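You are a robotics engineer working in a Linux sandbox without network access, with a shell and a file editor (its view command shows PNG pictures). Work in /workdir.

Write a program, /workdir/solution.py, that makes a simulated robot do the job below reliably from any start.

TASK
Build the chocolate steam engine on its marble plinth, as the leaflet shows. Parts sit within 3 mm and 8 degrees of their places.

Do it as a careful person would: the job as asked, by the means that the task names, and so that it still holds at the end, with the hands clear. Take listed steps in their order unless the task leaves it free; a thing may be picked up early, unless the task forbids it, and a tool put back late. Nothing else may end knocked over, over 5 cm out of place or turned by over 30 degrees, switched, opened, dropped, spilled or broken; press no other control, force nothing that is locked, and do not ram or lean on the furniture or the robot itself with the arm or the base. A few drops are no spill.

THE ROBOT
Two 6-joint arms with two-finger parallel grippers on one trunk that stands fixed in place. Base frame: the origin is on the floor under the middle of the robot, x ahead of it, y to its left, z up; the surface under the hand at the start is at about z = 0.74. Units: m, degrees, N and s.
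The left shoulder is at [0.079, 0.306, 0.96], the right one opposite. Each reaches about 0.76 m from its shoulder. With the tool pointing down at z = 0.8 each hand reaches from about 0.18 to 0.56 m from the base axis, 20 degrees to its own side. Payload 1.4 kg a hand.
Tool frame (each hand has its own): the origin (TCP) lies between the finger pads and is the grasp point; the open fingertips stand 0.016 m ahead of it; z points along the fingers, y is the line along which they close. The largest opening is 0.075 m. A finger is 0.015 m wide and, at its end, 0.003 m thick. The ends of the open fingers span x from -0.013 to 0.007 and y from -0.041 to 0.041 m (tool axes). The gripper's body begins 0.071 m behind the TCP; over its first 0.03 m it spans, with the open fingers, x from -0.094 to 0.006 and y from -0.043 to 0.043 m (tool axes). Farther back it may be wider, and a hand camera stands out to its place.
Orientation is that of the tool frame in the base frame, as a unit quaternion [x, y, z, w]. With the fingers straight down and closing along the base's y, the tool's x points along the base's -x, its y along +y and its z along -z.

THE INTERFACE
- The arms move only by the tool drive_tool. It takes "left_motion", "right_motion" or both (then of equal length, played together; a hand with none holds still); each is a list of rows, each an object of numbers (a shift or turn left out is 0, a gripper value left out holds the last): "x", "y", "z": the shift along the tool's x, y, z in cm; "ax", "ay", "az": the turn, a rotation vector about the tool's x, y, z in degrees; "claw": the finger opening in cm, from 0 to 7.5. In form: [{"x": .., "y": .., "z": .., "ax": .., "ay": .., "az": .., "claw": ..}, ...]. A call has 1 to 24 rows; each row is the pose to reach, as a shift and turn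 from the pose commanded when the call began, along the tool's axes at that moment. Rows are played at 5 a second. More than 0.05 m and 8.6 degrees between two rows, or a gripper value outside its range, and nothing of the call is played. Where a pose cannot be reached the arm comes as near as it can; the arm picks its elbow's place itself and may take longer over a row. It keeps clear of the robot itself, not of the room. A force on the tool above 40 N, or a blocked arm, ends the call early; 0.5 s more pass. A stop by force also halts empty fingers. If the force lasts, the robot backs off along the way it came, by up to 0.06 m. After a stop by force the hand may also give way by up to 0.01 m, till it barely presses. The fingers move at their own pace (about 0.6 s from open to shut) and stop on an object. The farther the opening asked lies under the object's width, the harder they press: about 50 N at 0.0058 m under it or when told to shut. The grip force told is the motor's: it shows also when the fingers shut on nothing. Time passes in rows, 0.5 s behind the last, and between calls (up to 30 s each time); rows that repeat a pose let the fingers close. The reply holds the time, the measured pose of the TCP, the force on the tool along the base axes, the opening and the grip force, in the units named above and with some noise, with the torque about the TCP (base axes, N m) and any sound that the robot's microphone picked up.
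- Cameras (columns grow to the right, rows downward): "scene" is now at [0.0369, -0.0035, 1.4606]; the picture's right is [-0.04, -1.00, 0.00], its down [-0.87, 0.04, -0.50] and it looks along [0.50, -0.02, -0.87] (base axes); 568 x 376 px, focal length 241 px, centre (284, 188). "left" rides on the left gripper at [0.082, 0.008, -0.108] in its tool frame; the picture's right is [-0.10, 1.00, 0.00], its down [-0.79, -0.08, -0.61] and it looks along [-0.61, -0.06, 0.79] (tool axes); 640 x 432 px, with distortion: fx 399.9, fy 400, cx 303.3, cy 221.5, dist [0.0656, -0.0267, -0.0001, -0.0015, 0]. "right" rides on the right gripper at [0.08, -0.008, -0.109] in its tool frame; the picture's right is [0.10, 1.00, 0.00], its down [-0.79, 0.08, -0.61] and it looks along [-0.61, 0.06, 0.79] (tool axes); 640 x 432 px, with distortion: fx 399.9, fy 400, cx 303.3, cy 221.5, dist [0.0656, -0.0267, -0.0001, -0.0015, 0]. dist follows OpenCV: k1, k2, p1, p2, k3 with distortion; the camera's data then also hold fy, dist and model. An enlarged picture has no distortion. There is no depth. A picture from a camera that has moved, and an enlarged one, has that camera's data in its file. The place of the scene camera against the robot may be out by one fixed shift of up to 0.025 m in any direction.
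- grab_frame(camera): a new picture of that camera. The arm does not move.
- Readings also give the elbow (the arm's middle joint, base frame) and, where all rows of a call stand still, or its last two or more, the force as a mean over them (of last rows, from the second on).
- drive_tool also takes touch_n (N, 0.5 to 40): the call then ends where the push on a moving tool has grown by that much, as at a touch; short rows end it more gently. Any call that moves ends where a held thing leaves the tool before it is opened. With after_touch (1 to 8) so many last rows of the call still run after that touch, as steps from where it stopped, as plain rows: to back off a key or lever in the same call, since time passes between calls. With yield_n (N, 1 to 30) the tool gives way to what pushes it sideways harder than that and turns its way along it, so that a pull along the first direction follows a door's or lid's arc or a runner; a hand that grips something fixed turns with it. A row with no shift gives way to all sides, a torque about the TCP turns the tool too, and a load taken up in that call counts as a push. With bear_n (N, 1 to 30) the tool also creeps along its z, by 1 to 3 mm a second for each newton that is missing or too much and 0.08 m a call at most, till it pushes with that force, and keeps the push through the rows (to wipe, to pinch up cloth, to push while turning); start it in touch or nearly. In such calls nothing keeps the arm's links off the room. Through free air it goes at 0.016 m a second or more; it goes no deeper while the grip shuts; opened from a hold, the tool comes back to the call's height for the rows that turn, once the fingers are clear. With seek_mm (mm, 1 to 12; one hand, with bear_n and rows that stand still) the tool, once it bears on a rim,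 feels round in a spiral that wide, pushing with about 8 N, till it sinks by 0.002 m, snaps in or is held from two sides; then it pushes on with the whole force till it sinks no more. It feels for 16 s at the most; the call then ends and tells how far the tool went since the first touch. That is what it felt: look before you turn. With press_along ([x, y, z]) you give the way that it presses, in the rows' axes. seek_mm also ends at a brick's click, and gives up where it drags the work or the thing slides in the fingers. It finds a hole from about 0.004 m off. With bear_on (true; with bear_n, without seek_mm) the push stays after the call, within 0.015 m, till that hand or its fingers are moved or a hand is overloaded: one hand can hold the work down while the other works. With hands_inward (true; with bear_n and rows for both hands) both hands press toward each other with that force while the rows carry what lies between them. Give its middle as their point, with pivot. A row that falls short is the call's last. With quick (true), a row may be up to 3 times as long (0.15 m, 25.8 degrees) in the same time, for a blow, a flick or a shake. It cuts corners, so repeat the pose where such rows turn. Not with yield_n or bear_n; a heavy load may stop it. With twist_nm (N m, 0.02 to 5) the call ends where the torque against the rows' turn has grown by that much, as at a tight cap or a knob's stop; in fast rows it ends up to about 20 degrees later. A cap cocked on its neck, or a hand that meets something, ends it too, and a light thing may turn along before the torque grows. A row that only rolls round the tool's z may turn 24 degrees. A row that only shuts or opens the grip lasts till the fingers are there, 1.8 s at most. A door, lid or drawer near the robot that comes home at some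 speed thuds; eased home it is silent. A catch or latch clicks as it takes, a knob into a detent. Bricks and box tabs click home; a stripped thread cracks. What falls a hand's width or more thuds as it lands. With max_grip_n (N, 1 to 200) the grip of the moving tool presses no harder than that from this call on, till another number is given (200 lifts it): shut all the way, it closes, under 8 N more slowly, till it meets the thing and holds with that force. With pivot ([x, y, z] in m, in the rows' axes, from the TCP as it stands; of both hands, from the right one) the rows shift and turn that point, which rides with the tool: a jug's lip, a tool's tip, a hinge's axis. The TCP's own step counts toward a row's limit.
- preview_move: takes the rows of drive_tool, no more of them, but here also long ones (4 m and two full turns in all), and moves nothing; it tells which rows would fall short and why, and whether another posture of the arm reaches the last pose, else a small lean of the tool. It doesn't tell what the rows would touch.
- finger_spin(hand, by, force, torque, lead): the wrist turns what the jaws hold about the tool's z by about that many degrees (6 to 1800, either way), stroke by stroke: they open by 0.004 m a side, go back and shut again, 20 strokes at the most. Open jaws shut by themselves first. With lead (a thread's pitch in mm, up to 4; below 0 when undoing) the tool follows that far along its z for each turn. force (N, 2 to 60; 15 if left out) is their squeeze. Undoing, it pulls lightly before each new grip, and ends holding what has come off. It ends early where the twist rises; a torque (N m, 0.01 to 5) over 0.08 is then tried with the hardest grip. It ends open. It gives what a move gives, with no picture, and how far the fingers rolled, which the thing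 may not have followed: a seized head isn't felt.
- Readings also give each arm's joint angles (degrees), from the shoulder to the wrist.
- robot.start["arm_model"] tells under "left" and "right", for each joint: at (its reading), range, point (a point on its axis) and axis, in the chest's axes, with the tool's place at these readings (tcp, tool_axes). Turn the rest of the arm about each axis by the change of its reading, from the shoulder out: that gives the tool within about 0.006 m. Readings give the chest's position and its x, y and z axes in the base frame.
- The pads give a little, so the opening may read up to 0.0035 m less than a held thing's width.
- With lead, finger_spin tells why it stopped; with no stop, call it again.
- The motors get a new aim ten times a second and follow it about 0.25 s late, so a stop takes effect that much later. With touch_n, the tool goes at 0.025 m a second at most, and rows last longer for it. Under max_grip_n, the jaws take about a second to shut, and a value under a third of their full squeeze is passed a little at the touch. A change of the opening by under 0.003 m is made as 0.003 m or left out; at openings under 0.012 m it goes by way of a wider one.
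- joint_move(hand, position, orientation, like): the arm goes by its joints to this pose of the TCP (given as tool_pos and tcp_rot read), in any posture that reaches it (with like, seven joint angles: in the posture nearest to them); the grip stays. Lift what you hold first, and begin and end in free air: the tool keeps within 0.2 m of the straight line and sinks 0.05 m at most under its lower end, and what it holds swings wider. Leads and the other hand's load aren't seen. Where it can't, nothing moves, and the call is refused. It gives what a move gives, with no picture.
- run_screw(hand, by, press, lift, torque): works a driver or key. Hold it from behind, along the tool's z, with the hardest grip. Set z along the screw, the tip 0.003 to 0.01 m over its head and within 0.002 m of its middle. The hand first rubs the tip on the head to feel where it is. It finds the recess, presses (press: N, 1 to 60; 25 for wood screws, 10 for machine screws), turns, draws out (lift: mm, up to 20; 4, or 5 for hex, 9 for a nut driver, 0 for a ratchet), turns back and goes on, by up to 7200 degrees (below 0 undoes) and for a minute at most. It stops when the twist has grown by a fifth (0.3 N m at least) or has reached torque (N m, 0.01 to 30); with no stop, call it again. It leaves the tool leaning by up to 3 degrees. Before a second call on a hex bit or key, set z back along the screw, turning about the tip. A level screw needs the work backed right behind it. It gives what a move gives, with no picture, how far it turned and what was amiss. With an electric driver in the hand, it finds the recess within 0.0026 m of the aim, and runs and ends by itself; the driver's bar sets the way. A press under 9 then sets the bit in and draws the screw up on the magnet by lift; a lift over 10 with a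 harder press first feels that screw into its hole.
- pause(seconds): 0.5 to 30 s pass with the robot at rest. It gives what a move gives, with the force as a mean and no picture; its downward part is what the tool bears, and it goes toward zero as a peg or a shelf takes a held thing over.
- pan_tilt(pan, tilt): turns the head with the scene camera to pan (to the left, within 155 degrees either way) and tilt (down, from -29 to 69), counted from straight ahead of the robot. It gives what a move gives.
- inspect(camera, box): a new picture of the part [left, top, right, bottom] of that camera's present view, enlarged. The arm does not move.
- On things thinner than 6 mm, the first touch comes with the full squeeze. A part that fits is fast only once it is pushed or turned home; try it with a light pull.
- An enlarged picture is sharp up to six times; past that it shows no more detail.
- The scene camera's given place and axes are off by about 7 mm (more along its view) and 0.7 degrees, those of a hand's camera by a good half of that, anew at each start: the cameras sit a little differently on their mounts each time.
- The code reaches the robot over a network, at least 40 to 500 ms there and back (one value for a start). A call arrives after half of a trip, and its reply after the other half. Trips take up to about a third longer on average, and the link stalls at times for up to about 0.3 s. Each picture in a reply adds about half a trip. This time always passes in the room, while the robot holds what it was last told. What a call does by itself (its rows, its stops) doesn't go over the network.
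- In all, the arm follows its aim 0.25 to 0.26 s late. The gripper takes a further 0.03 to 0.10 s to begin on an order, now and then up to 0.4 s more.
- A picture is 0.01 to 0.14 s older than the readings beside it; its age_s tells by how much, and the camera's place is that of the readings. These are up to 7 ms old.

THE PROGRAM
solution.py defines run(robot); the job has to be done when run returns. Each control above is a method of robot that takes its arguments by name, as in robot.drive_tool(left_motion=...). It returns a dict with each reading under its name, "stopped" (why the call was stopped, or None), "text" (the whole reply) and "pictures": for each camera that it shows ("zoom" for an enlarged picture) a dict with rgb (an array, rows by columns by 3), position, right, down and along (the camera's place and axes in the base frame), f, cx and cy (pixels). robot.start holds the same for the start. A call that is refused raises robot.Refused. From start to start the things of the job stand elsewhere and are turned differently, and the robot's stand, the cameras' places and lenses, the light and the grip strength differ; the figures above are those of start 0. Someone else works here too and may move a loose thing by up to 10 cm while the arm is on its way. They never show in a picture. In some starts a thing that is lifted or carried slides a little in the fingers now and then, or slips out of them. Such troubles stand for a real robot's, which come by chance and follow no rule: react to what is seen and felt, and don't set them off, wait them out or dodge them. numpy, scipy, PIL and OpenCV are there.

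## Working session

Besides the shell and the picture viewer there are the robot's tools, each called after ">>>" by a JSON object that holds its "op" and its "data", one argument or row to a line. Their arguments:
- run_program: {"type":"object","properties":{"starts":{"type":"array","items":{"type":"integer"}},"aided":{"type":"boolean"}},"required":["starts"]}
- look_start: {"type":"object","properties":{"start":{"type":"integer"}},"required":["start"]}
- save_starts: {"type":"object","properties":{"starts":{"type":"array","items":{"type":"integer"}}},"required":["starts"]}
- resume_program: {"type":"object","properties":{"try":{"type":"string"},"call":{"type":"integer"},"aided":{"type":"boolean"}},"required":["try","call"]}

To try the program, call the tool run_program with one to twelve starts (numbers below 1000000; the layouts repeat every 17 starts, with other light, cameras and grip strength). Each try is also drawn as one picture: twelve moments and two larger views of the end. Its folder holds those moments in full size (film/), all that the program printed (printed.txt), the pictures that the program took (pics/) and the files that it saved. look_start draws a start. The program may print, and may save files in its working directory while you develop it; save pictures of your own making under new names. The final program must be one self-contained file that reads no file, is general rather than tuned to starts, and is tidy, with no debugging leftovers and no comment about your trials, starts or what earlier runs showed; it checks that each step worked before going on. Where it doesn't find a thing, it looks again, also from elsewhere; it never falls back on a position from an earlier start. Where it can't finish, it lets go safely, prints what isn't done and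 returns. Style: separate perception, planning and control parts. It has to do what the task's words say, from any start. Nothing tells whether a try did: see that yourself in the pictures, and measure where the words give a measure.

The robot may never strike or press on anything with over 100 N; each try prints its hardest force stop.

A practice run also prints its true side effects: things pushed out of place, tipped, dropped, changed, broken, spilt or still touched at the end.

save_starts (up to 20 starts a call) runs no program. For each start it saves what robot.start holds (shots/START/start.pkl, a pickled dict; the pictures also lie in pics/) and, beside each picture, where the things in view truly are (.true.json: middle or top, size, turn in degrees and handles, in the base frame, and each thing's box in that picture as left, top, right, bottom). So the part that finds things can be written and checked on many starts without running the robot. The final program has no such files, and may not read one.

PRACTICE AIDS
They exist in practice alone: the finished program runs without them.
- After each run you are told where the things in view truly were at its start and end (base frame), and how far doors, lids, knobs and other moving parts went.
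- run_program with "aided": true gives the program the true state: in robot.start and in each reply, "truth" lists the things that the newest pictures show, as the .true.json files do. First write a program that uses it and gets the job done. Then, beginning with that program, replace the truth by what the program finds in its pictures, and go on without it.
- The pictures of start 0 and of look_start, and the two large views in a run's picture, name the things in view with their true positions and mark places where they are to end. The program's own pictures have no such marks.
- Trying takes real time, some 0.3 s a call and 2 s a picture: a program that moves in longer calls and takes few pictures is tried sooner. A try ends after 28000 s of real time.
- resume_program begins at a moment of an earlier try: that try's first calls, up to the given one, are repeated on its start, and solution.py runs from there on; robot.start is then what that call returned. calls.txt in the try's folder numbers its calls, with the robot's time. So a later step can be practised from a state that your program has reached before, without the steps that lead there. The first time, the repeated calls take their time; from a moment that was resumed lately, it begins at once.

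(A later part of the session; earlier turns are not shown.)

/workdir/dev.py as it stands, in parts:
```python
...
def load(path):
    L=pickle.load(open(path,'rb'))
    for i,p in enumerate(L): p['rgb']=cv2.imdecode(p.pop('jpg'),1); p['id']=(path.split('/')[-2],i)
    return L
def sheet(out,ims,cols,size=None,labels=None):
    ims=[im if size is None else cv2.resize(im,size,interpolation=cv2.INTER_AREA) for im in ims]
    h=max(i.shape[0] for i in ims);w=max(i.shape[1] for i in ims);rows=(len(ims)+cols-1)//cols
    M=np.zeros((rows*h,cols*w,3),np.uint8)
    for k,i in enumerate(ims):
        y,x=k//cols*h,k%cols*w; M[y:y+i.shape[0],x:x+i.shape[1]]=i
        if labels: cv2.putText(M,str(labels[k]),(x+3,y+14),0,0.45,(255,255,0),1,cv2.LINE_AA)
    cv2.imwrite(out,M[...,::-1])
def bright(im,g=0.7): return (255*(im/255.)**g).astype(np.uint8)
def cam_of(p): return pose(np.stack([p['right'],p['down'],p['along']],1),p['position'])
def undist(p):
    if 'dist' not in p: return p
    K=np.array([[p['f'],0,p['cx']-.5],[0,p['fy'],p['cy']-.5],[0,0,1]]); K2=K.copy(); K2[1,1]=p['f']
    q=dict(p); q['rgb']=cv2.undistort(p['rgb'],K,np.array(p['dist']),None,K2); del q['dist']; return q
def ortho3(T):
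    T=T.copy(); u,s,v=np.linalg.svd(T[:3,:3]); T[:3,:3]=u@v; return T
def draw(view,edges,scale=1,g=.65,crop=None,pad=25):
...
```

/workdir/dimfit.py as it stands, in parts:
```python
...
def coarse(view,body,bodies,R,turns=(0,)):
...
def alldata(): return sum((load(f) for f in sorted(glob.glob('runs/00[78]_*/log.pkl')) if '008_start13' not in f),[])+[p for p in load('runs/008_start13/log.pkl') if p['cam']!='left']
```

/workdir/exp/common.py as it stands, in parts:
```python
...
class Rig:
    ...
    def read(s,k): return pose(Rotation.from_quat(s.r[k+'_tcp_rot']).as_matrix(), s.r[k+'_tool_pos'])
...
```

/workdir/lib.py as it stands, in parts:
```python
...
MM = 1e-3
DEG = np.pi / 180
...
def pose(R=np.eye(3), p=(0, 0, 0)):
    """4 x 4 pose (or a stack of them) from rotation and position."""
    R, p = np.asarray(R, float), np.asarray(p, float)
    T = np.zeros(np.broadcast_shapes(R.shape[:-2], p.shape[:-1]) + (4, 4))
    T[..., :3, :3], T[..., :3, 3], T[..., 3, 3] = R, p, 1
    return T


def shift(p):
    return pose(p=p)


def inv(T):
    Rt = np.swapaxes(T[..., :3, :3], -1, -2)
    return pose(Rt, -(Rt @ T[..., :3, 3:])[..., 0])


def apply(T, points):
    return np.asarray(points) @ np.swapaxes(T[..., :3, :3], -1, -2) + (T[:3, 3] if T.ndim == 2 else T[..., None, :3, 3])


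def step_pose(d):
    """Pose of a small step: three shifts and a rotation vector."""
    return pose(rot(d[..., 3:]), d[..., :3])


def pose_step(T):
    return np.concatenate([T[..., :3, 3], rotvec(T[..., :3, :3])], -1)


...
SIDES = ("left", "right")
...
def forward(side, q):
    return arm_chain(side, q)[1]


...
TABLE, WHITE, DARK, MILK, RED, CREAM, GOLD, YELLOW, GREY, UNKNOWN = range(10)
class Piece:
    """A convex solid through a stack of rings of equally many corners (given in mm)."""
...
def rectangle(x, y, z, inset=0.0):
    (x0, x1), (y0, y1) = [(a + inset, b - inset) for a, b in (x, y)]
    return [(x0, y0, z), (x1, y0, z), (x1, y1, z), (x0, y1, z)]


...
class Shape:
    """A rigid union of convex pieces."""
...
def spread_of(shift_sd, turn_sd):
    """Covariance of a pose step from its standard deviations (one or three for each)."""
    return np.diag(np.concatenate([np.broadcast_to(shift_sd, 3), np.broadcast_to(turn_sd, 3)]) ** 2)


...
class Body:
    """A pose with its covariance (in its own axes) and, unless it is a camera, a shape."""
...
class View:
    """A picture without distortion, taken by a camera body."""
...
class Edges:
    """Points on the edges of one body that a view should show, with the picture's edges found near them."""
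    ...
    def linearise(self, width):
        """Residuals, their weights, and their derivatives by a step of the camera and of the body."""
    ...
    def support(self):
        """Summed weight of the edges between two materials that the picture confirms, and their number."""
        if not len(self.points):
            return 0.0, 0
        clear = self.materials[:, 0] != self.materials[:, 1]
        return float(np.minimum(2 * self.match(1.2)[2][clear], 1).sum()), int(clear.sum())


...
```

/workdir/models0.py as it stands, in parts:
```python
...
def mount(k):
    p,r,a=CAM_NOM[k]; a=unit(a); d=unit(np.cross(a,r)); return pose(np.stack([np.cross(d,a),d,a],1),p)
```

```bash
cd /workdir && cat > tmp/t.py <<'EOF'
from dev import *
for s in (0,2):
    R=pickle.load(open(f'runs/009_start{s}/steps.pkl','rb'))
    prev=None
    for r in R:
        if s==2 and (r['k']=='right' or r['r']>.5): continue
        if s==0 and (r['k']=='right' or (r['r']>.5 and r['tag']=='stair')): continue
        if r['tag']=='arrive': q0=r['cmd']; print(s,r['k'],r['r'],q0/DEG)
        print(f"{r['tag']:6s} {r['t']:6.1f} cmd",np.round((r['cmd']-q0)/DEG,2),'q',np.round((r['q']-q0)/DEG,2),'err',np.round((r['q']-r['cmd'])/DEG,2))
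EOF
python3 -c "exec(open('tmp/t.py').read())" | sed 's/  */ /g'
```

```text
0 left 0.42 [-22.13 45.75 54.35 79.9 0. 20.79]
arrive 2.3 cmd [0. 0. 0. 0. 0. 0.] q [-0.22 -0.31 0.45 -0.47 0.35 -0.42] err [-0.22 -0.31 0.45 -0.47 0.35 -0.42]
p 3.4 cmd [0. 0. 0. 0. 0. 0.] q [-0.23 -0.4 0.52 -0.58 0.24 -0.33] err [-0.23 -0.4 0.52 -0.58 0.24 -0.33]
p 6.0 cmd [0. 0. 0. 0. 0. 0.] q [-0.23 -0.4 0.52 -0.58 0.24 -0.33] err [-0.23 -0.4 0.52 -0.58 0.24 -0.33]
stair 6.8 cmd [ 0.25 0.25 -0.25 0.25 0.25 0.25] q [ 0.15 -0.21 0.25 -0.39 0.23 -0.06] err [-0.1 -0.46 0.5 -0.64 -0.02 -0.31]
stair 7.7 cmd [ 0.5 0.5 -0.5 0.5 0.5 0.5] q [0.33 0.07 0.02 0.03 0.46 0.12] err [-0.17 -0.43 0.52 -0.47 -0.04 -0.38]
stair 8.5 cmd [ 0.75 0.75 -0.75 0.75 0.75 0.75] q [ 0.52 0.51 -0.53 0.48 0.57 0.77] err [-0.23 -0.24 0.22 -0.27 -0.18 0.02]
stair 9.4 cmd [ 1. 1. -1. 1. 1. 1.] q [ 0.78 0.55 -0.55 0.57 0.92 1.03] err [-0.22 -0.45 0.45 -0.43 -0.08 0.03]
stair 10.2 cmd [ 1.25 1.25 -1.25 1.25 1.25 1.25] q [ 1.15 1.28 -1.57 1.43 1.04 1.29] err [-0.1 0.03 -0.32 0.18 -0.21 0.04]
stair 11.1 cmd [ 1.5 1.5 -1.5 1.5 1.5 1.5] q [ 1.45 1.34 -1.58 1.6 1.17 1.59] err [-0.05 -0.16 -0.08 0.1 -0.33 0.09]
stair 11.9 cmd [ 1.25 1.25 -1.25 1.25 1.25 1.25] q [ 1.23 1.3 -1.4 1.23 1.16 1.22] err [-0.02 0.05 -0.15 -0.02 -0.09 -0.03]
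stair 12.7 cmd [ 1. 1. -1. 1. 1. 1.] q [ 0.92 0.91 -0.47 0.7 1.26 0.91] err [-0.08 -0.09 0.53 -0.3 0.26 -0.09]
stair 13.6 cmd [ 0.75 0.75 -0.75 0.75 0.75 0.75] q [ 0.76 0.67 -0.06 0.42 0.8 0.75] err [ 0.01 -0.08 0.69 -0.33 0.05 0. ]
stair 14.5 cmd [ 0.5 0.5 -0.5 0.5 0.5 0.5] q [ 0.65 0.62 -0.09 0.27 0.69 0.65] err [ 0.15 0.12 0.41 -0.23 0.19 0.15]
stair 15.3 cmd [ 0.25 0.25 -0.25 0.25 0.25 0.25] q [ 0.34 0.29 0.45 -0.16 0.57 0.34] err [ 0.09 0.04 0.7 -0.41 0.32 0.09]
stair 16.1 cmd [ 0. 0. 0. 0. -0. 0.] q [ 0.03 0.08 0.6 -0.22 0.45 0.08] err [ 0.03 0.08 0.6 -0.22 0.45 0.08]
stair 17.0 cmd [-0.25 -0.25 0.25 -0.25 -0.25 -0.25] q [-0.37 -0.26 0.88 -0.73 0.23 -0.21] err [-0.12 -0.01 0.63 -0.48 0.48 0.04]
stair 18.0 cmd [-0.5 -0.5 0.5 -0.5 -0.5 -0.5] q [-0.61 -0.83 1.03 -0.67 -0.33 -0.45] err [-0.11 -0.33 0.53 -0.17 0.17 0.05]
stair 18.8 cmd [-0.75 -0.75 0.75 -0.75 -0.75 -0.75] q [-0.68 -0.89 1.14 -0.95 -0.67 -0.54] err [ 0.07 -0.14 0.39 -0.2 0.08 0.21]
stair 19.7 cmd [-1. -1. 1. -1. -1. -1.] q [-1.05 -0.75 0.81 -0.66 -0.67 -0.9 ] err [-0.05 0.25 -0.19 0.34 0.33 0.1 ]
stair 20.5 cmd [-1.25 -1.25 1.25 -1.25 -1.25 -1.25] q [-1.15 -1.02 1.3 -1.23 -1. -1.26] err [ 0.1 0.23 0.05 0.02 0.25 -0.01]
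stair 21.3 cmd [-1.5 -1.5 1.5 -1.5 -1.5 -1.5] q [-1.48 -1.62 2.2 -2. -1.21 -1.49] err [ 0.02 -0.12 0.7 -0.5 0.29 0.01]
stair 22.2 cmd [-1.25 -1.25 1.25 -1.25 -1.25 -1.25] q [-1.33 -1.51 1.86 -1.42 -1.11 -1.44] err [-0.08 -0.26 0.61 -0.17 0.14 -0.19]
stair 23.0 cmd [-1. -1. 1. -1. -1. -1.] q [-1.15 -1.44 1.46 -1.43 -1.1 -1.16] err [-0.15 -0.44 0.46 -0.43 -0.1 -0.16]
stair 23.9 cmd [-0.75 -0.75 0.75 -0.75 -0.75 -0.75] q [-0.89 -1.13 1.09 -0.78 -0.78 -0.75] err [-0.14 -0.38 0.34 -0.03 -0.03 0. ]
stair 24.7 cmd [-0.5 -0.5 0.5 -0.5 -0.5 -0.5] q [-0.7 -1.15 1.13 -0.92 -0.78 -0.55] err [-0.2 -0.65 0.63 -0.42 -0.28 -0.05]
stair 25.6 cmd [-0.25 -0.25 0.25 -0.25 -0.25 -0.25] q [-0.42 -0.74 0.87 -0.72 -0.45 -0.38] err [-0.17 -0.49 0.62 -0.47 -0.2 -0.13]
stair 26.4 cmd [ 0. 0. 0. 0. -0. 0.] q [-0.15 -0.62 0.75 -0.59 -0.22 -0. ] err [-0.15 -0.62 0.75 -0.59 -0.22 -0. ]
rand 27.3 cmd [ 0.13 -0.13 0.64 0.1 -0.54 0.36] q [ 0.08 -0.44 0.61 0.05 -0.46 0.13] err [-0.05 -0.3 -0.03 -0.06 0.07 -0.23]
p 28.4 cmd [ 0.13 -0.13 0.64 0.1 -0.54 0.36] q [ 0.08 -0.47 0.69 0. -0.46 0.12] err [-0.05 -0.34 0.05 -0.1 0.07 -0.24]
p 32.0 cmd [ 0.13 -0.13 0.64 0.1 -0.54 0.36] q [ 0.08 -0.47 0.69 0. -0.46 0.12] err [-0.05 -0.34 0.05 -0.1 0.07 -0.24]
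rand 32.9 cmd [ 1.3 0.95 -0.7 -1.27 -0.62 0.04] q [ 1.05 0.5 -0.33 -1.44 -0.46 0.11] err [-0.26 -0.44 0.38 -0.17 0.17 0.07]
p 34.0 cmd [ 1.3 0.95 -0.7 -1.27 -0.62 0.04] q [ 1.05 0.51 -0.38 -1.39 -0.46 0.11] err [-0.26 -0.44 0.32 -0.12 0.17 0.07]
p 37.7 cmd [ 1.3 0.95 -0.7 -1.27 -0.62 0.04] q [ 1.05 0.5 -0.35 -1.41 -0.46 0.11] err [-0.26 -0.44 0.35 -0.15 0.17 0.07]
rand 38.5 cmd [-2.33 -0.22 -1.25 -0.73 -0.54 -0.32] q [-2.31 -0.3 -0.49 -1.29 -0.62 -0.17] err [ 0.01 -0.08 0.75 -0.56 -0.07 0.15]
p 39.6 cmd [-2.33 -0.22 -1.25 -0.73 -0.54 -0.32] q [-2.38 -0.36 -0.35 -1.38 -0.5 -0.13] err [-0.06 -0.14 0.9 -0.65 0.04 0.18]
rand 40.4 cmd [ 0.41 1.04 -0.13 1.37 -0.67 0.35] q [ 0.45 0.54 -0.46 1.52 -0.69 0.47] err [ 0.04 -0.5 -0.33 0.15 -0.03 0.12]
p 41.6 cmd [ 0.41 1.04 -0.13 1.37 -0.67 0.35] q [ 0.45 0.5 -0.33 1.42 -0.69 0.46] err [ 0.04 -0.54 -0.2 0.06 -0.03 0.11]
rand 42.6 cmd [ 0.9 0.09 -0.74 -0.92 -0.46 0.22] q [ 0.78 0.35 -1.24 -0.6 -0.34 0.31] err [-0.12 0.25 -0.5 0.33 0.12 0.09]
p 43.7 cmd [ 0.9 0.09 -0.74 -0.92 -0.46 0.22] q [ 0.76 0.36 -0.98 -0.76 -0.45 0.29] err [-0.14 0.26 -0.23 0.16 0. 0.07]
rand 44.6 cmd [-1.01 -0.21 -0.16 0.54 0.21 0.36] q [-0.9 -0.06 -0.14 0.44 0.11 0.23] err [ 0.11 0.15 0.02 -0.1 -0.1 -0.12]
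p 45.7 cmd [-1.01 -0.21 -0.16 0.54 0.21 0.36] q [-0.88 -0.16 0.12 0.27 0.11 0.25] err [ 0.13 0.05 0.27 -0.27 -0.1 -0.11]
rand 46.5 cmd [-0.65 -0.13 0.78 1.49 -1.26 1.51] q [-0.72 -0.2 0.72 1.54 -1.04 1.56] err [-0.07 -0.07 -0.07 0.05 0.22 0.04]
p 47.7 cmd [-0.65 -0.13 0.78 1.49 -1.26 1.51] q [-0.72 -0.19 0.69 1.56 -1.04 1.56] err [-0.07 -0.06 -0.09 0.07 0.22 0.04]
rand 48.5 cmd [ 1.35 0.78 0.26 -0.31 1.46 1.96] q [ 1.2 0.33 0.34 -0.36 1.38 1.86] err [-0.14 -0.45 0.08 -0.04 -0.08 -0.1 ]
p 49.6 cmd [ 1.35 0.78 0.26 -0.31 1.46 1.96] q [ 1.23 0.42 0.26 -0.24 1.38 1.89] err [-0.11 -0.36 -0.01 0.07 -0.08 -0.07]
0 left 0.6 [-21.82 59.62 33.49 51.9 1.05 21.42]
arrive 51.4 cmd [0. 0. 0. 0. 0. 0.] q [ 0.11 -0.5 0.5 -0.41 0.14 -0.03] err [ 0.11 -0.5 0.5 -0.41 0.14 -0.03]
p 52.5 cmd [0. 0. 0. 0. 0. 0.] q [ 0.07 -0.55 0.46 -0.44 0.19 -0.16] err [ 0.07 -0.55 0.46 -0.44 0.19 -0.16]
p 55.1 cmd [0. 0. 0. 0. 0. 0.] q [ 0.06 -0.52 0.37 -0.39 0.2 -0.17] err [ 0.06 -0.52 0.37 -0.39 0.2 -0.17]
rand 77.0 cmd [ 1.8 1.32 0.36 -1.21 -0. 0.66] q [ 1.9 0.63 0.96 -1.78 -0.15 0.98] err [ 0.1 -0.69 0.6 -0.57 -0.14 0.32]
p 78.1 cmd [ 1.8 1.32 0.36 -1.21 -0. 0.66] q [ 1.96 1.07 0.42 -1.47 -0.18 1.02] err [ 0.16 -0.24 0.07 -0.26 -0.17 0.37]
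p 81.8 cmd [ 1.8 1.32 0.36 -1.21 -0. 0.66] q [ 1.96 1.13 0.31 -1.41 -0.18 1.03] err [ 0.16 -0.18 -0.05 -0.21 -0.17 0.37]
rand 82.6 cmd [-1.29 0.4 0.43 0.7 -1.18 -0.66] q [-1.22 0.92 0.06 0.87 -1.1 -0.61] err [ 0.07 0.53 -0.37 0.17 0.08 0.05]
p 83.7 cmd [-1.29 0.4 0.43 0.7 -1.18 -0.66] q [-1.28 0.92 0. 0.95 -1.1 -0.56] err [ 0.01 0.52 -0.43 0.25 0.08 0.1 ]
p 87.3 cmd [-1.29 0.4 0.43 0.7 -1.18 -0.66] q [-1.28 0.94 -0.09 1.02 -1.1 -0.56] err [ 0.01 0.55 -0.52 0.32 0.08 0.1 ]
rand 88.2 cmd [-0.44 -1.17 1.74 -0.5 0.33 -0.26] q [-0.68 -0.99 2.19 -0.75 0.22 -0.28] err [-0.24 0.18 0.45 -0.25 -0.11 -0.03]
p 89.3 cmd [-0.44 -1.17 1.74 -0.5 0.33 -0.26] q [-0.7 -1.18 2.5 -0.99 0.26 -0.4 ] err [-0.26 -0.01 0.76 -0.5 -0.07 -0.14]
rand 90.3 cmd [ 1.58 1.32 0.63 -2.2 0.05 0.68] q [ 1.26 0.45 1.63 -2.76 0.49 0.36] err [-0.32 -0.87 1. -0.55 0.43 -0.32]
p 91.4 cmd [ 1.58 1.32 0.63 -2.2 0.05 0.68] q [ 1.35 0.41 1.7 -2.78 0.44 0.44] err [-0.24 -0.91 1.06 -0.58 0.38 -0.25]
rand 92.2 cmd [ 1. -0.62 1.82 -1.32 -0.66 0.94] q [ 0.95 0.25 0.42 -0.49 -0.17 0.88] err [-0.06 0.87 -1.41 0.83 0.49 -0.05]
p 93.4 cmd [ 1. -0.62 1.82 -1.32 -0.66 0.94] q [ 0.94 0.48 0.09 -0.29 -0.17 0.87] err [-0.07 1.1 -1.73 1.03 0.5 -0.06]
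rand 94.2 cmd [ 0.05 2. 0.19 -0.63 -0.38 -1.09] q [-0.07 1.21 0.98 -1.39 -0.01 -0.94] err [-0.12 -0.79 0.79 -0.76 0.36 0.15]
p 95.4 cmd [ 0.05 2. 0.19 -0.63 -0.38 -1.09] q [-0.04 1.33 0.96 -1.24 -0.13 -0.99] err [-0.09 -0.67 0.77 -0.61 0.25 0.1 ]
rand 96.2 cmd [-1.28 0.63 0.58 1.29 -0.75 1.69] q [-1.22 1.42 -0.85 2.02 -0.71 1.71] err [ 0.05 0.79 -1.43 0.72 0.04 0.02]
p 97.3 cmd [-1.28 0.63 0.58 1.29 -0.75 1.69] q [-1.15 1.6 -1.06 2.15 -0.83 1.63] err [ 0.12 0.97 -1.64 0.85 -0.08 -0.06]
rand 98.2 cmd [-0.29 1.57 -0.43 -0.74 0.25 1.03] q [-0.41 1.61 -0.59 -0.97 0. 1.3 ] err [-0.12 0.03 -0.16 -0.23 -0.25 0.27]
p 99.3 cmd [-0.29 1.57 -0.43 -0.74 0.25 1.03] q [-0.42 1.92 -1.16 -0.56 0.1 1.38] err [-0.14 0.35 -0.73 0.18 -0.15 0.35]
2 left 0.42 [-22.13 45.75 54.35 79.9 0. 20.79]
arrive 2.7 cmd [0. 0. 0. 0. 0. 0.] q [ 0.03 -0.29 0.14 -0.09 0. -0.08] err [ 0.03 -0.29 0.14 -0.09 0. -0.08]
p 4.0 cmd [0. 0. 0. 0. 0. 0.] q [-0.06 -0.26 0.08 -0.17 0. -0.06] err [-0.06 -0.26 0.08 -0.17 0. -0.06]
p 6.8 cmd [0. 0. 0. 0. 0. 0.] q [-0.06 -0.26 0.08 -0.17 0. -0.06] err [-0.06 -0.26 0.08 -0.17 0. -0.06]
stair 7.8 cmd [ 0.25 0.25 -0.25 0.25 0.25 0.25] q [ 0.19 0.19 -0.32 0.36 -0. 0.23] err [-0.06 -0.06 -0.07 0.11 -0.25 -0.02]
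stair 8.8 cmd [ 0.5 0.5 -0.5 0.5 0.5 0.5] q [ 0.42 0.24 -0.46 0.57 0.23 0.43] err [-0.08 -0.26 0.04 0.07 -0.27 -0.07]
stair 9.8 cmd [ 0.75 0.75 -0.75 0.75 0.75 0.75] q [ 0.63 0.33 -0.56 0.57 0.57 0.53] err [-0.12 -0.42 0.19 -0.18 -0.18 -0.22]
stair 10.8 cmd [ 1. 1. -1. 1. 1. 1.] q [ 0.91 0.59 -0.43 0.64 0.92 0.69] err [-0.09 -0.41 0.57 -0.36 -0.08 -0.31]
stair 11.8 cmd [ 1.25 1.25 -1.25 1.25 1.25 1.25] q [ 1.17 0.89 -0.9 1.03 1.04 1.42] err [-0.08 -0.36 0.35 -0.22 -0.21 0.17]
stair 12.8 cmd [ 1.5 1.5 -1.5 1.5 1.5 1.5] q [ 1.3 0.98 -0.98 1.13 1.27 1.44] err [-0.2 -0.52 0.52 -0.37 -0.23 -0.06]
stair 13.8 cmd [ 1.25 1.25 -1.25 1.25 1.25 1.25] q [ 1.2 1.16 -1.2 1.17 1.16 1.34] err [-0.05 -0.09 0.05 -0.08 -0.09 0.09]
stair 14.8 cmd [ 1. 1. -1. 1. 1. 1.] q [ 0.99 1.2 -0.91 0.96 1.04 1.13] err [-0.01 0.2 0.09 -0.04 0.04 0.13]
stair 15.8 cmd [ 0.75 0.75 -0.75 0.75 0.75 0.75] q [ 0.91 1.16 -1.02 1. 0.69 1.06] err [ 0.16 0.41 -0.27 0.25 -0.06 0.31]
stair 16.9 cmd [ 0.5 0.5 -0.5 0.5 0.5 0.5] q [ 0.6 0.64 -0.11 0.26 0.69 0.75] err [ 0.1 0.14 0.39 -0.24 0.19 0.25]
stair 17.9 cmd [ 0.25 0.25 -0.25 0.25 0.25 0.25] q [ 0.39 0.61 -0.32 0.4 0.34 0.54] err [ 0.14 0.36 -0.07 0.15 0.09 0.29]
stair 18.9 cmd [0. 0. 0. 0. 0. 0.] q [ 0.16 0.61 -0.45 0.42 0.22 0.16] err [ 0.16 0.61 -0.45 0.42 0.22 0.16]
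stair 19.9 cmd [-0.25 -0.25 0.25 -0.25 -0.25 -0.25] q [-0.12 0.09 0.31 -0.18 -0.35 0.03] err [ 0.13 0.34 0.06 0.07 -0.1 0.28]
stair 20.9 cmd [-0.5 -0.5 0.5 -0.5 -0.5 -0.5] q [-0.51 -0.33 0.57 -0.59 -0.34 -0.25] err [-0.01 0.17 0.07 -0.09 0.16 0.25]
stair 21.9 cmd [-0.75 -0.75 0.75 -0.75 -0.75 -0.75] q [-0.63 -0.19 0.33 -0.38 -0.68 -0.37] err [ 0.12 0.56 -0.42 0.37 0.07 0.38]
stair 22.9 cmd [-1. -1. 1. -1. -1. -1.] q [-0.82 -1.22 1.95 -1.67 -1.01 -0.94] err [ 0.18 -0.22 0.95 -0.67 -0.01 0.06]
stair 23.9 cmd [-1.25 -1.25 1.25 -1.25 -1.25 -1.25] q [-1.09 -0.99 1.17 -1.02 -1.12 -0.95] err [ 0.16 0.26 -0.08 0.23 0.13 0.3 ]
stair 24.9 cmd [-1.5 -1.5 1.5 -1.5 -1.5 -1.5] q [-1.33 -1.04 1.24 -1.16 -1.34 -1.19] err [ 0.17 0.46 -0.26 0.34 0.16 0.31]
stair 26.0 cmd [-1.25 -1.25 1.25 -1.25 -1.25 -1.25] q [-1.08 -1.27 1.73 -1.53 -1.34 -1.19] err [ 0.17 -0.02 0.48 -0.28 -0.09 0.06]
stair 27.0 cmd [-1. -1. 1. -1. -1. -1.] q [-0.99 -1.23 1.46 -1.18 -1.23 -1.11] err [ 0.01 -0.23 0.46 -0.18 -0.23 -0.11]
stair 28.0 cmd [-0.75 -0.75 0.75 -0.75 -0.75 -0.75] q [-0.75 -0.73 0.57 -0.55 -1.01 -0.86] err [ 0. 0.02 -0.18 0.2 -0.26 -0.11]
stair 29.0 cmd [-0.5 -0.5 0.5 -0.5 -0.5 -0.5] q [-0.58 -0.81 0.71 -0.61 -0.79 -0.79] err [-0.08 -0.31 0.21 -0.11 -0.29 -0.29]
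stair 30.0 cmd [-0.25 -0.25 0.25 -0.25 -0.25 -0.25] q [-0.51 -0.59 0.54 -0.42 -0.45 -0.61] err [-0.26 -0.34 0.29 -0.17 -0.2 -0.36]
stair 31.0 cmd [0. 0. 0. 0. 0. 0.] q [-0.19 -0.67 0.7 -0.6 -0.34 0.07] err [-0.19 -0.67 0.7 -0.6 -0.34 0.07]
rand 32.1 cmd [ 0.13 -0.13 0.64 0.1 -0.54 0.36] q [ 0.02 -0.3 0.57 0.07 -0.58 0.28] err [-0.1 -0.17 -0.07 -0.04 -0.04 -0.08]
p 33.4 cmd [ 0.13 -0.13 0.64 0.1 -0.54 0.36] q [ 0.06 -0.32 0.6 0.06 -0.58 0.21] err [-0.07 -0.19 -0.04 -0.05 -0.04 -0.15]
p 37.2 cmd [ 0.13 -0.13 0.64 0.1 -0.54 0.36] q [ 0.06 -0.32 0.6 0.06 -0.58 0.21] err [-0.07 -0.19 -0.04 -0.05 -0.04 -0.15]
rand 38.2 cmd [ 1.3 0.95 -0.7 -1.27 -0.62 0.04] q [ 1.15 0.68 -0.69 -1.26 -0.46 0.06] err [-0.16 -0.27 0.02 0.01 0.17 0.02]
p 39.6 cmd [ 1.3 0.95 -0.7 -1.27 -0.62 0.04] q [ 1.1 0.69 -0.64 -1.32 -0.46 0.01] err [-0.21 -0.26 0.07 -0.05 0.17 -0.03]
p 43.4 cmd [ 1.3 0.95 -0.7 -1.27 -0.62 0.04] q [ 1.1 0.69 -0.61 -1.34 -0.46 0.01] err [-0.21 -0.26 0.09 -0.08 0.17 -0.03]
rand 44.4 cmd [-2.33 -0.22 -1.25 -0.73 -0.54 -0.32] q [-2.29 0.1 -1.03 -0.8 -0.4 -0.19] err [ 0.03 0.32 0.21 -0.07 0.14 0.13]
p 45.7 cmd [-2.33 -0.22 -1.25 -0.73 -0.54 -0.32] q [-2.31 0.07 -0.91 -0.9 -0.4 -0.16] err [ 0.01 0.29 0.34 -0.16 0.14 0.15]
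rand 46.7 cmd [ 0.41 1.04 -0.13 1.37 -0.67 0.35] q [ 0.31 0.48 0.22 0.91 -0.47 0.21] err [-0.1 -0.57 0.35 -0.46 0.2 -0.14]
p 48.0 cmd [ 0.41 1.04 -0.13 1.37 -0.67 0.35] q [ 0.44 0.58 0.29 1.19 -0.7 0.35] err [ 0.03 -0.46 0.42 -0.18 -0.03 -0. ]
rand 49.0 cmd [ 0.9 0.09 -0.74 -0.92 -0.46 0.22] q [ 0.81 0.31 -0.32 -0.8 -0.57 0.34] err [-0.09 0.22 0.43 0.12 -0.11 0.12]
p 50.3 cmd [ 0.9 0.09 -0.74 -0.92 -0.46 0.22] q [ 0.79 0.37 -0.47 -0.71 -0.57 0.32] err [-0.11 0.28 0.28 0.22 -0.11 0.1 ]
rand 51.3 cmd [-1.01 -0.21 -0.16 0.54 0.21 0.36] q [-0.77 0.01 -0.11 0.32 -0.12 0.36] err [ 0.24 0.22 0.05 -0.22 -0.33 0.01]
p 52.7 cmd [-1.01 -0.21 -0.16 0.54 0.21 0.36] q [-0.79 0.2 -0.28 0.54 -0.12 0.34] err [ 0.22 0.41 -0.12 -0. -0.34 -0.01]
rand 53.7 cmd [-0.65 -0.13 0.78 1.49 -1.26 1.51] q [-0.65 -0.13 0.75 1.32 -1.27 1.38] err [ 0.01 0. -0.04 -0.17 -0.01 -0.14]
p 55.0 cmd [-0.65 -0.13 0.78 1.49 -1.26 1.51] q [-0.66 -0.07 0.84 1.39 -1.27 1.37] err [-0. 0.06 0.06 -0.1 -0.01 -0.14]
rand 56.0 cmd [ 1.35 0.78 0.26 -0.31 1.46 1.96] q [ 1.28 0.85 -0.15 0.2 1.28 1.94] err [-0.06 0.06 -0.41 0.51 -0.18 -0.02]
p 57.4 cmd [ 1.35 0.78 0.26 -0.31 1.46 1.96] q [ 1.31 0.75 -0.02 0.06 1.16 1.96] err [-0.04 -0.03 -0.29 0.37 -0.3 0. ]
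```

```bash
cd /workdir && cat > tmp/t.py <<'EOF'
from dev import *
for s in (0,2):
    R=pickle.load(open(f'runs/009_start{s}/steps.pkl','rb'))
    for k in SIDES:
      for rr in (.42,.6):
        S=[r for r in R if r['k']==k and r['r']==rr]
        C=np.array([forward(k,r['cmd'])[:3,3] for r in S])*1e3; Q=np.array([forward(k,r['q'])[:3,3] for r in S])*1e3; E=Q-C
        tag=np.array([r['tag'] for r in S]); F=np.array([r['f'] for r in S])
        for t in ('stair','rand','p'):
            i=np.flatnonzero(tag==t)
            if len(i): print(s,k,rr,t,'mean',E[i].mean(0),'sd',E[i].std(0),'step change sd',(E[i]-E[i-1]).std(0),'F',F[i].mean(0),F[i].std(0))
R=pickle.load(open(f'runs/009_start2/steps.pkl','rb'))
S=[r for r in R if r['k']=='right' and r['r']==.42]; c0=forward('right',S[0]['cmd'])[:3,3]
for r in S[:30]: print(r['tag'],(forward('right',r['cmd'])[:3,3]-c0)*1e3,(forward('right',r['q'])[:3,3]-forward('right',r['cmd'])[:3,3])*1e3,r['f'])
EOF
python3 -c "exec(open('tmp/t.py').read())" | sed 's/  */ /g'
```

```text
0 left 0.42 stair mean [-0.46 -0.22 -0.33] sd [0.52 1.39 1.53] step change sd [0.71 0.75 0.94] F [-0.53 0.02 -0.11] [3.03 1.27 0.95]
0 left 0.42 rand mean [ 0.1 -0.39 1.08] sd [0.55 0.58 2.16] step change sd [0.89 1. 3.57] F [ 2.12 -1.25 0.34] [2.6 1.43 0.57]
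0 left 0.42 p mean [-0.06 -0.61 0.95] sd [0.51 0.62 1.9 ] step change sd [0.15 0.18 0.36] F [-0.37 0.01 -0.05] [1.22 0.65 0.67]
0 left 0.6 stair mean [-0.41 -0.06 -0.44] sd [0.65 1.58 2.16] step change sd [0.74 1.04 2.18] F [-0.1 0.14 -0.21] [5.28 2.23 0.94]
0 left 0.6 rand mean [ 0.32 -0.64 0.52] sd [0.98 1.33 3.26] step change sd [1.35 1.75 5.2 ] F [ 0.66 -0.31 0.04] [4.65 1.58 1.3 ]
0 left 0.6 p mean [ 0.5 -0.07 0.57] sd [0.89 1.2 2.89] step change sd [0.23 0.35 0.74] F [-0.8 0.41 -0.23] [1.22 0.69 0.35]
0 right 0.42 stair mean [-0.75 -0.1 -0.58] sd [0.75 1.65 1.69] step change sd [0.62 0.99 1.05] F [ 0.41 -0.03 -0.02] [3.49 1.28 0.87]
0 right 0.42 rand mean [-0.27 -0.92 0.29] sd [0.93 1.15 2.48] step change sd [1.52 1.64 4.16] F [ 0.92 0.55 -0.32] [3.62 1.36 0.74]
0 right 0.42 p mean [-0.71 -1.04 -0.04] sd [0.75 1.07 2.12] step change sd [0.34 0.37 0.33] F [-0.06 -0.25 -0.24] [1.16 0.59 0.41]
0 right 0.6 rand mean [-0.59 1.64 -1.41] sd [0.4 1.41 1.91] step change sd [0.49 2.56 2.79] F [ 0.18 0.27 -0.2 ] [5.03 2.21 1. ]
0 right 0.6 p mean [-0.55 1.02 -0.7 ] sd [0.42 1.31 2.15] step change sd [0.22 0.42 0.65] F [-0.23 -0.03 0.31] [0.94 0.7 0.57]
2 left 0.42 stair mean [-0.33 0.03 -0.51] sd [0.44 1.44 1.58] step change sd [0.5 0.71 0.87] F [ 0.16 -0.09 0.02] [2.55 1.4 0.97]
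2 left 0.42 rand mean [-0.16 -0.25 -0.15] sd [1.03 0.65 2.11] step change sd [1.42 1.1 3.28] F [ 1.07 -0.21 0.11] [3.46 1.19 0.91]
2 left 0.42 p mean [-0.26 -0.4 0.18] sd [0.73 0.63 1.9 ] step change sd [0.42 0.38 0.31] F [-0.01 0.18 -0.24] [1.41 0.71 0.51]
2 left 0.6 stair mean [-0.42 -0.1 -0.82] sd [0.69 1.67 1.44] step change sd [0.7 1.03 1.93] F [-1.48 0.43 -0.36] [4.17 1.8 0.94]
2 left 0.6 rand mean [-0.31 -0.45 -1.11] sd [0.76 1.41 4.16] step change sd [0.72 2. 7.25] F [-1.53 0.3 -0.24] [4.74 2.07 1.15]
2 left 0.6 p mean [-0.37 0.02 -1.1 ] sd [0.61 1.37 3.63] step change sd [0.28 0.29 0.45] F [-0.06 0.05 -0.22] [1.1 0.59 0.32]
2 right 0.42 stair mean [-0.17 -0. -1.37] sd [0.57 1.15 1.82] step change sd [0.54 0.66 0.79] F [-0.85 -0.13 -0.3 ] [3.22 1.2 0.86]
2 right 0.42 rand mean [-0. -0.47 -0.46] sd [0.66 1.13 1.48] step change sd [0.96 1.43 2.69] F [-1.75 -0.33 -0.56] [3.51 1.07 0.83]
2 right 0.42 p mean [-0.28 -0.1 -0.2 ] sd [0.53 0.82 1.32] step change sd [0.41 0.4 0.31] F [-0.91 -0.26 -0.27] [0.66 0.53 0.41]
2 right 0.6 rand mean [ 0.66 -0.38 -0.92] sd [0.58 1.94 1.88] step change sd [1.02 3.01 3.73] F [1.92 0.85 0.11] [6.39 2.46 0.93]
2 right 0.6 p mean [ 0.42 -0.27 -1. ] sd [0.45 1.2 2.14] step change sd [0.53 0.62 0.81] F [ 0.04 -0.29 -0.08] [1.01 0.76 0.56]
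arrive [0. 0. 0.] [-1.77 -0.55 0.4 ] [-6.4, -2.4, -0.5]
p [0. 0. 0.] [-0.87 0.15 1.1 ] [-1.2, -0.3, -0.8]
p [0. 0. 0.] [-0.87 0.15 1.1 ] [-1.5, -0.3, -0.1]
stair [-1.08 2.53 -0.57] [-0.19 -0.97 1.27] [-1.8, -1.1, -0.4]
stair [-2.18 5.04 -1.14] [ 0.21 -0.99 1.04] [-6.6, -2.2, -1.8]
stair [-3.29 7.55 -1.71] [-0.28 -1. 0.91] [-5.8, -1.9, -2.1]
stair [-4.42 10.06 -2.27] [ 0.44 -1.1 1.07] [-3.0, -1.9, -0.5]
stair [-5.56 12.55 -2.82] [ 0.49 -1.4 0.72] [-1.7, 0.0, -0.3]
stair [-6.71 15.03 -3.37] [ 0.84 -0.88 0.77] [3.7, 0.6, 0.4]
stair [-5.56 12.55 -2.82] [ 0.29 -0.1 -0.38] [0.2, 1.5, 0.2]
stair [-4.42 10.06 -2.27] [ 0.54 1.6 -2.43] [3.7, 1.2, 0.6]
stair [-3.29 7.55 -1.71] [-0.58 1. -3.29] [-2.3, -0.3, -1.5]
stair [-2.18 5.04 -1.14] [-0.99 0.91 -3.76] [-3.8, -0.3, -1.5]
stair [-1.08 2.53 -0.57] [-0.69 1.53 -3.53] [2.7, 1.0, -0.3]
stair [0. 0. 0.] [-0.77 0.75 -3.4 ] [0.4, 0.8, 0.4]
stair [ 1.06 -2.53 0.58] [-0.74 1.38 -3.78] [0.1, -0.7, -0.5]
stair [ 2.11 -5.07 1.17] [-0.78 1.13 -2.17] [-4.7, -0.8, -1.5]
stair [ 3.15 -7.62 1.76] [-0.72 1.47 -1.96] [-0.9, -0.1, 0.6]
stair [ 4.16 -10.18 2.35] [ 0.07 1.43 -2.15] [3.2, 2.0, 1.2]
stair [ 5.16 -12.74 2.95] [-0.73 0.99 -2.95] [1.6, 1.1, -0.3]
stair [ 6.15 -15.31 3.56] [-1.22 0.96 -3.26] [0.6, 0.1, 0.0]
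stair [ 5.16 -12.74 2.95] [-0.03 -0.51 -2.75] [3.0, 1.2, 0.5]
stair [ 4.16 -10.18 2.35] [ 0.07 -1.27 -2.45] [1.7, 0.6, 0.1]
stair [ 3.15 -7.62 1.76] [-0.32 -1.33 -1.16] [-5.3, -1.8, -0.1]
stair [ 2.11 -5.07 1.17] [ 0.22 -1.27 -0.87] [1.2, 0.2, 0.2]
stair [ 1.06 -2.53 0.58] [ 0.56 -0.92 0.62] [0.0, -0.4, 0.6]
stair [0. 0. 0.] [ 0.33 -1.45 1. ] [-6.5, -2.0, -1.1]
rand [10.06 6.79 8.56] [-0.23 -2.14 -2.06] [-5.4, -2.3, -1.8]
p [10.06 6.79 8.56] [-0.33 -0.94 -1.26] [-0.4, -1.0, 0.4]
p [10.06 6.79 8.56] [-0.33 -0.94 -1.26] [-1.6, 0.1, -0.7]
```

```bash
cd /workdir && cat > tmp/t.py <<'EOF'
from dimfit import *
L=alldata()
P=[p for p in L if isinstance(p['tag'],tuple) and p['tag'][0]=='clawz']
print(len(P),[(p['id'],p['cam'],p['tag'][1],p['read'][p['cam']+'_finger_gap']) for p in P][:8])
G=[p for p in L if isinstance(p['tag'],tuple) and p['tag'][0]=='gripz']
sheet('tmp/a.png',[bright(p['rgb'],.55) for p in P[:4]]+[bright(p['rgb'],.55) for p in G[:2]],2)
for s in list(range(18))+[27,44,1000]:
    r=pickle.load(open(f'shots/{s}/start.pkl','rb')); o=[]
    for k in SIDES:
        T=pose(Rotation.from_quat(r[k+'_tcp_rot']).as_matrix(), r[k+'_tool_pos']); d=pose_step(inv(m0.mount(k))@inv(T)@ortho3(cam_of(r['pictures'][k]))); o+=[*(d[:3]*1e3),*(d[3:]/DEG)]
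    print(s,np.round(o,1))
EOF
python3 -c "exec(open('tmp/t.py').read())"
```

```text
20 [(('008_start2', 41), 'left', 0, 0.0), (('008_start2', 43), 'left', 0.02, 0.0201), (('008_start2', 45), 'left', 0.05, 0.0501), (('008_start2', 47), 'left', 0.075, 0.075), (('008_start2', 75), 'right', 0, 0.0), (('008_start2', 77), 'right', 0.02, 0.0201), (('008_start2', 79), 'right', 0.05, 0.0501), (('008_start2', 81), 'right', 0.075, 0.075)]
0 [ 1.1 -3.1 -0.5 -0.1 -0.   0.1  0.  -0.  -0.2 -0.1 -0.1 -0. ]
1 [-0.2  0.8  0.2 -0.   0.1  0.   0.1 -0.  -0.1  0.  -0.   0. ]
2 [-0.7  0.9  0.6  0.1 -0.  -0.   0.2  0.2 -0.1  0.1 -0.   0. ]
3 [ 1.4 -0.3 -0.2  0.  -0.1  0.1  0.7  0.  -0.1 -0.1 -0.1  0. ]
4 [-0.1 -1.  -0.8 -0.   0.  -0.1  0.4 -0.1 -0.1 -0.  -0.  -0. ]
5 [ 1.   0.2  0.2 -0.   0.1 -0.   0.4 -0.1  0.1 -0.   0.  -0. ]
6 [-0.6 -0.9 -1.   0.1 -0.1  0.   0.5 -0.4 -0.2  0.  -0.1 -0. ]
7 [ 0.4  0.5  0.5 -0.  -0.  -0.  -0.   0.1 -0.  -0.  -0.  -0.1]
8 [ 1.4  0.1 -0.1 -0.1 -0.  -0.1  0.3 -0.1 -0.  -0.1  0.  -0. ]
9 [ 0.7  0.9  0.6 -0.1 -0.   0.  -0.2  0.4 -0.2 -0.  -0.   0.1]
10 [-1.  -1.  -0.5  0.1  0.   0.2 -0.3 -0.1 -0.2  0.1  0.1  0.1]
11 [-0.  -1.3 -0.8 -0.1 -0.  -0.   0.5 -0.1 -0.2  0.1 -0.1 -0.1]
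12 [-1.  -0.6  0.1  0.   0.   0.  -0.3 -0.3  0.1 -0.  -0.   0. ]
13 [ 0.   0.9  0.5 -0.  -0.1  0.1  0.1  0.1  0.1  0.  -0.   0.1]
14 [-1.1  0.1 -0.1  0.   0.  -0.1 -0.3 -0.7 -0.4  0.   0.  -0. ]
15 [-0.3  0.8  0.9 -0.   0.   0.1 -0.   0.3  0.2  0.  -0.   0.1]
16 [-1.7 -0.1  0.4  0.   0.   0.  -0.2  0.1 -0.3 -0.  -0.  -0. ]
17 [ 0.8 -0.6 -0.3 -0.1  0.   0.   0.2 -0.  -0.1 -0.1  0.   0. ]
27 [ 0.1  0.9  0.7  0.1 -0.  -0.  -0.2  0.1  0.2  0.1  0.1 -0.1]
44 [ 0.2  1.   1.  -0.   0.  -0.1 -0.1  0.4 -0.2 -0.1  0.  -0. ]
1000 [ 1.2  0.1  0.4 -0.   0.1  0.1  0.3  0.5 -0.2  0.1  0.   0.1]
```

View /workdir/tmp/a.png

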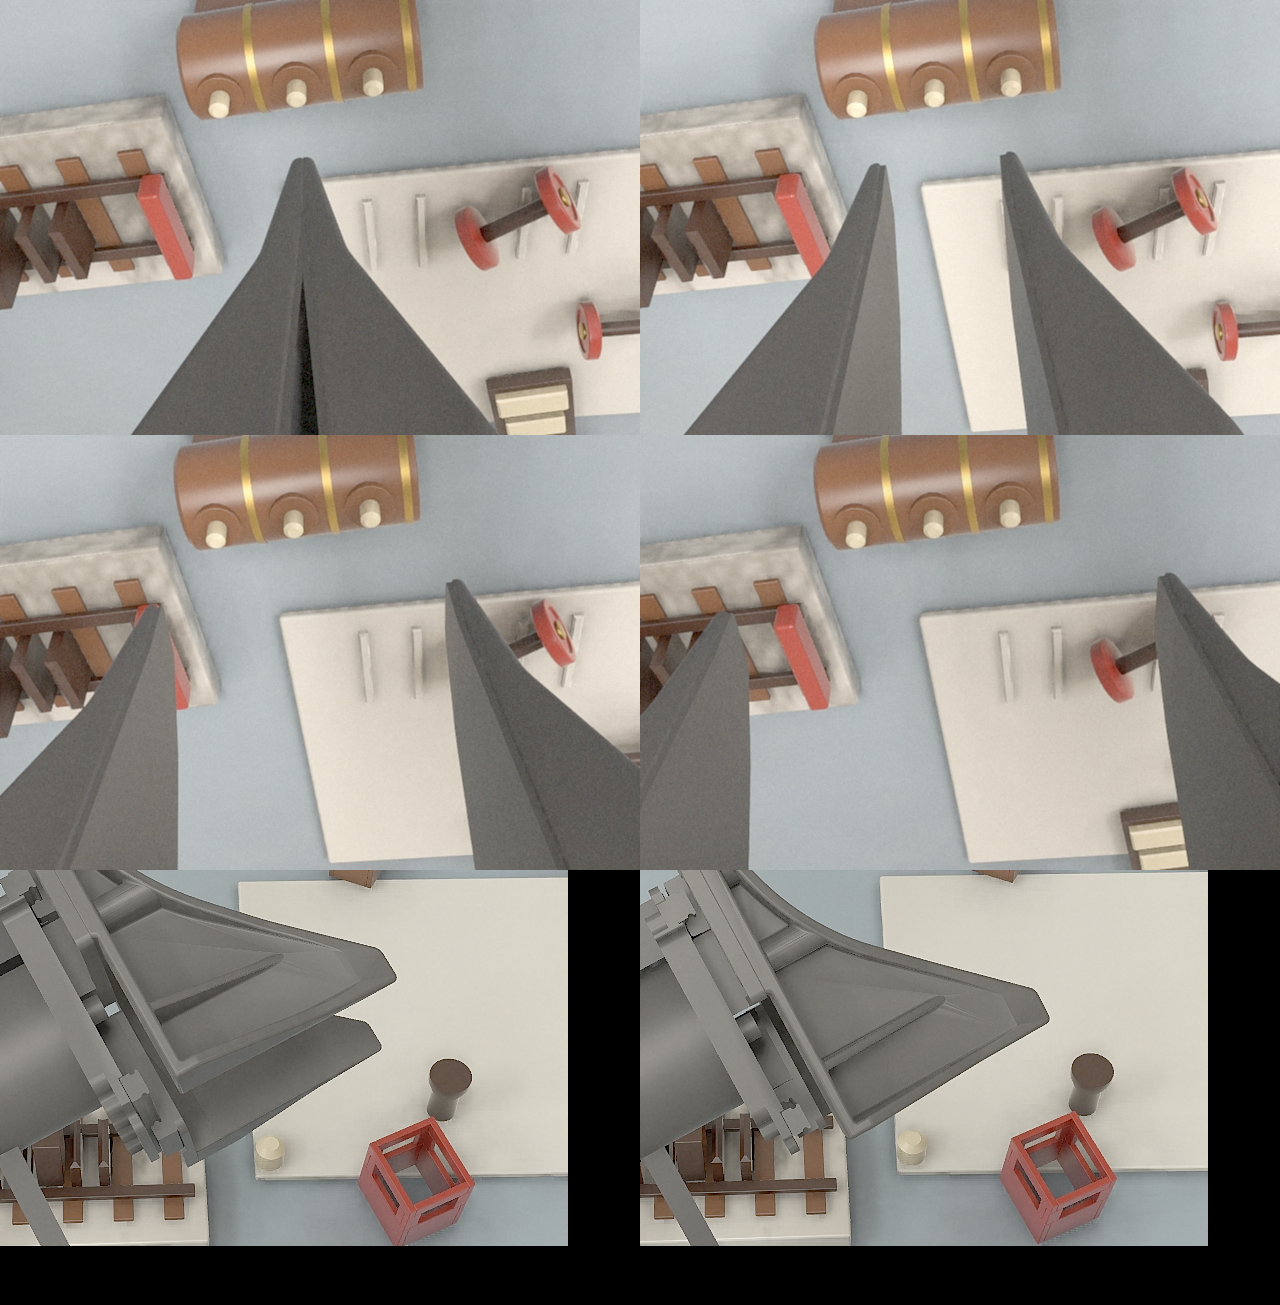

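```bash
cd /workdir && cat > tmp/t.py <<'EOF'
from dimfit import *
import collections
L=alldata()
ZS=[16,13,0,-10,-16,-22,-35]
D0=dict(xa0=4.5,xa=6)
for i,(x,t,n) in enumerate(zip([-5,-9,-21,-30,-35,-41,-60],[2,2.8,5,7.5,9,12,19],[0,0,0,0,.3,.6,1.5])): D0[f'x{i}']=x; D0[f't{i}']=t; D0[f'n{i}']=n
def finger(d,gap):
    o=[]
    for s in(-1,1):
        R=[rectangle((d[f'x{i}'],d['xa0'] if i==0 else d['xa']),sorted((s*(gap/2+d[f'n{i}']),s*(gap/2+d[f't{i}']))),z) for i,z in enumerate(ZS)]
        o+=[Piece(R[k:k+2],GREY) for k in range(len(ZS)-1)]
    return Shape(o)
G=collections.defaultdict(list)
for p in L:
    if isinstance(p['tag'],tuple) and p['tag'][0] in('clawz',): G[p['id'][0],p['cam']].append((p,p['read'][p['cam']+'_finger_gap']*1e3))
for s in list(range(18))+[27,44,1000]:
    r=pickle.load(open(f'shots/{s}/start.pkl','rb'))
    for k in SIDES: G[s,k].append((undist(r['pictures'][k]),75))
cams={key:Body(m0.mount(key[1]),None,None) for key in G}
S0=spread_of(3*MM,.3*DEG)
views={key:[(View(p,cams[key]),gap) for p,gap in G[key]] for key in G}
d=dict(D0); keys=[k for k in d if k not in('xa','n0','n1','n2')]
for key in G:
    v,gap=views[key][-1]; b=Body(np.eye(4),finger(d,gap)); c=cams[key]
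    T0=c.pose.copy(); coarse(v,b,[b],int(v.f*.06)); # body turned about the eye -> turn into a shift at the tip
    tip=np.array([0,0,.008]); c.pose=shift(tip-apply(b.pose,tip))@T0
for it,reach in enumerate((10,8,6,4,4,3,3,3)):
    H=np.eye(len(keys))/2**2; g=H@np.array([d[k]-D0[k] for k in keys]); cache={}; back=[]
    for key in G:
        c=cams[key]; A=np.linalg.inv(S0); a=A@pose_step(inv(m0.mount(key[1]))@c.pose); B=np.zeros((6,len(keys))); q=[]
        for v,gap in views[key]:
            if gap not in cache:
                s=finger(d,gap); cache[gap]=s,np.stack([(finger({**d,k:d[k]+.01},gap).edge_ends-s.edge_ends)/.01 for k in keys],-1)
            s,D=cache[gap]; b=Body(np.eye(4),s); e=Edges(v,b,[b],reach+1)
            miss,w,Jc,J=e.linearise(max(1,reach/3)); w=w*(e.materials[:,0]!=e.materials[:,1])*(e.points[:,2]>-.034)
            dp=D[e.edge,0]*e.share[...,None]+D[e.edge,1]*(1-e.share[...,None]); K=np.einsum('ni,nik->nk',J[:,:3],dp)
            A=A+Jc.T@(w[:,None]*Jc); a=a+Jc.T@(w*miss); B+=Jc.T@(w[:,None]*K); H+=K.T@(w[:,None]*K); g+=K.T@(w*miss); su=e.support(); q.append(su[0]/su[1]); v.e=[e]
        H-=B.T@np.linalg.solve(A,B); g-=B.T@np.linalg.solve(A,a); back.append((c,A,a,B,key,q))
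    st=np.linalg.solve(H,-g)*(it>0)
    for k,s in zip(keys,st): d[k]+=s
    for c,A,a,B,key,q in back: c.pose=c.pose@step_pose(np.linalg.solve(A,-a-B@st))
print({k:round(float(v),2) for k,v in d.items()})
E={k:[] for k in SIDES}
for c,A,a,B,key,q in back:
    e=pose_step(inv(m0.mount(key[1]))@c.pose); E[key[1]].append(np.r_[e[:3]*1e3,e[3:]/DEG])
    if isinstance(key[0],str) or key[0] in(2,6,13): print(key,E[key[1]][-1],np.round(q,2))
for k in SIDES: print(k,np.mean(E[k],0),np.std(E[k],0))
print(np.round([q[-1] for *_,q in back],2))
json.dump(d,open('finger.json','w'))
vs=views['008_start2','left']
sheet('tmp/a.png',[draw(v,v.e,1) for v,g in vs],2)
EOF
python3 -c "exec(open('tmp/t.py').read())"
```

```text
{'xa0': 4.44, 'xa': 6.0, 'x0': -0.93, 't0': 2.89, 'n0': 0.0, 'x1': -6.87, 't1': 2.65, 'n1': 0.0, 'x2': -18.29, 't2': 5.0, 'n2': 0.0, 'x3': -26.43, 't3': 6.7, 'n3': 0.42, 'x4': -31.4, 't4': 8.43, 'n4': 0.69, 'x5': -36.1, 't5': 11.06, 'n5': 0.88, 'x6': -52.43, 't6': 16.5, 'n6': 2.78}
('008_start2', 'left') [-0.4   2.09  1.06 -0.26  0.2   0.15] [0.23 0.92 0.91 0.9 ]
('008_start2', 'right') [-5.13 -2.73  0.17 -0.33 -0.33 -0.25] [0.15 0.95 0.93 0.96]
('008_start6', 'left') [-0.55  4.14 -3.19 -0.31 -0.13  0.17] [0.25 0.9  0.88 0.92]
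('008_start6', 'right') [ 0.58 -3.03  0.77 -0.39 -0.16  0.14] [0.35 0.13 0.4  0.47]
('008_start13', 'right') [ 2.03  1.18 -0.45 -0.03 -0.29  0.05] [0.24 0.9  0.94 0.93]
(2, 'left') [-0.2   2.08  1.31 -0.2   0.12  0.12] [0.78]
(2, 'right') [-5.22 -2.62  0.25 -0.23 -0.29 -0.16] [0.73]
(6, 'left') [-0.94  3.93 -3.37 -0.37 -0.    0.08] [0.72]
(6, 'right') [ 4.29 -2.16 -4.25 -0.41  0.18  0.55] [0.43]
(13, 'left') [-3.48  4.65 -3.44 -0.45 -0.11  0.08] [0.74]
(13, 'right') [ 1.23  0.83 -0.52 -0.09 -0.01 -0.08] [0.77]
left [-0.26  1.41 -2.32 -0.11 -0.02 -0.02] [2.42 2.5  2.64 0.19 0.13 0.18]
right [-0.06  0.41 -1.66 -0.15 -0.02  0.  ] [3.01 2.24 4.03 0.15 0.15 0.23]
[0.9  0.96 0.92 0.47 0.93 0.74 0.7  0.71 0.7  0.78 0.73 0.73 0.43 0.76 0.7  0.77 0.71 0.72 0.43 0.74 0.38 0.73 0.37 0.78 0.75 0.76 0.78 0.71 0.75 0.7  0.74 0.74 0.77 0.49 0.76 0.45 0.71 0.74 0.75
 0.73 0.57 0.7  0.73 0.76 0.72 0.76 0.74]
```

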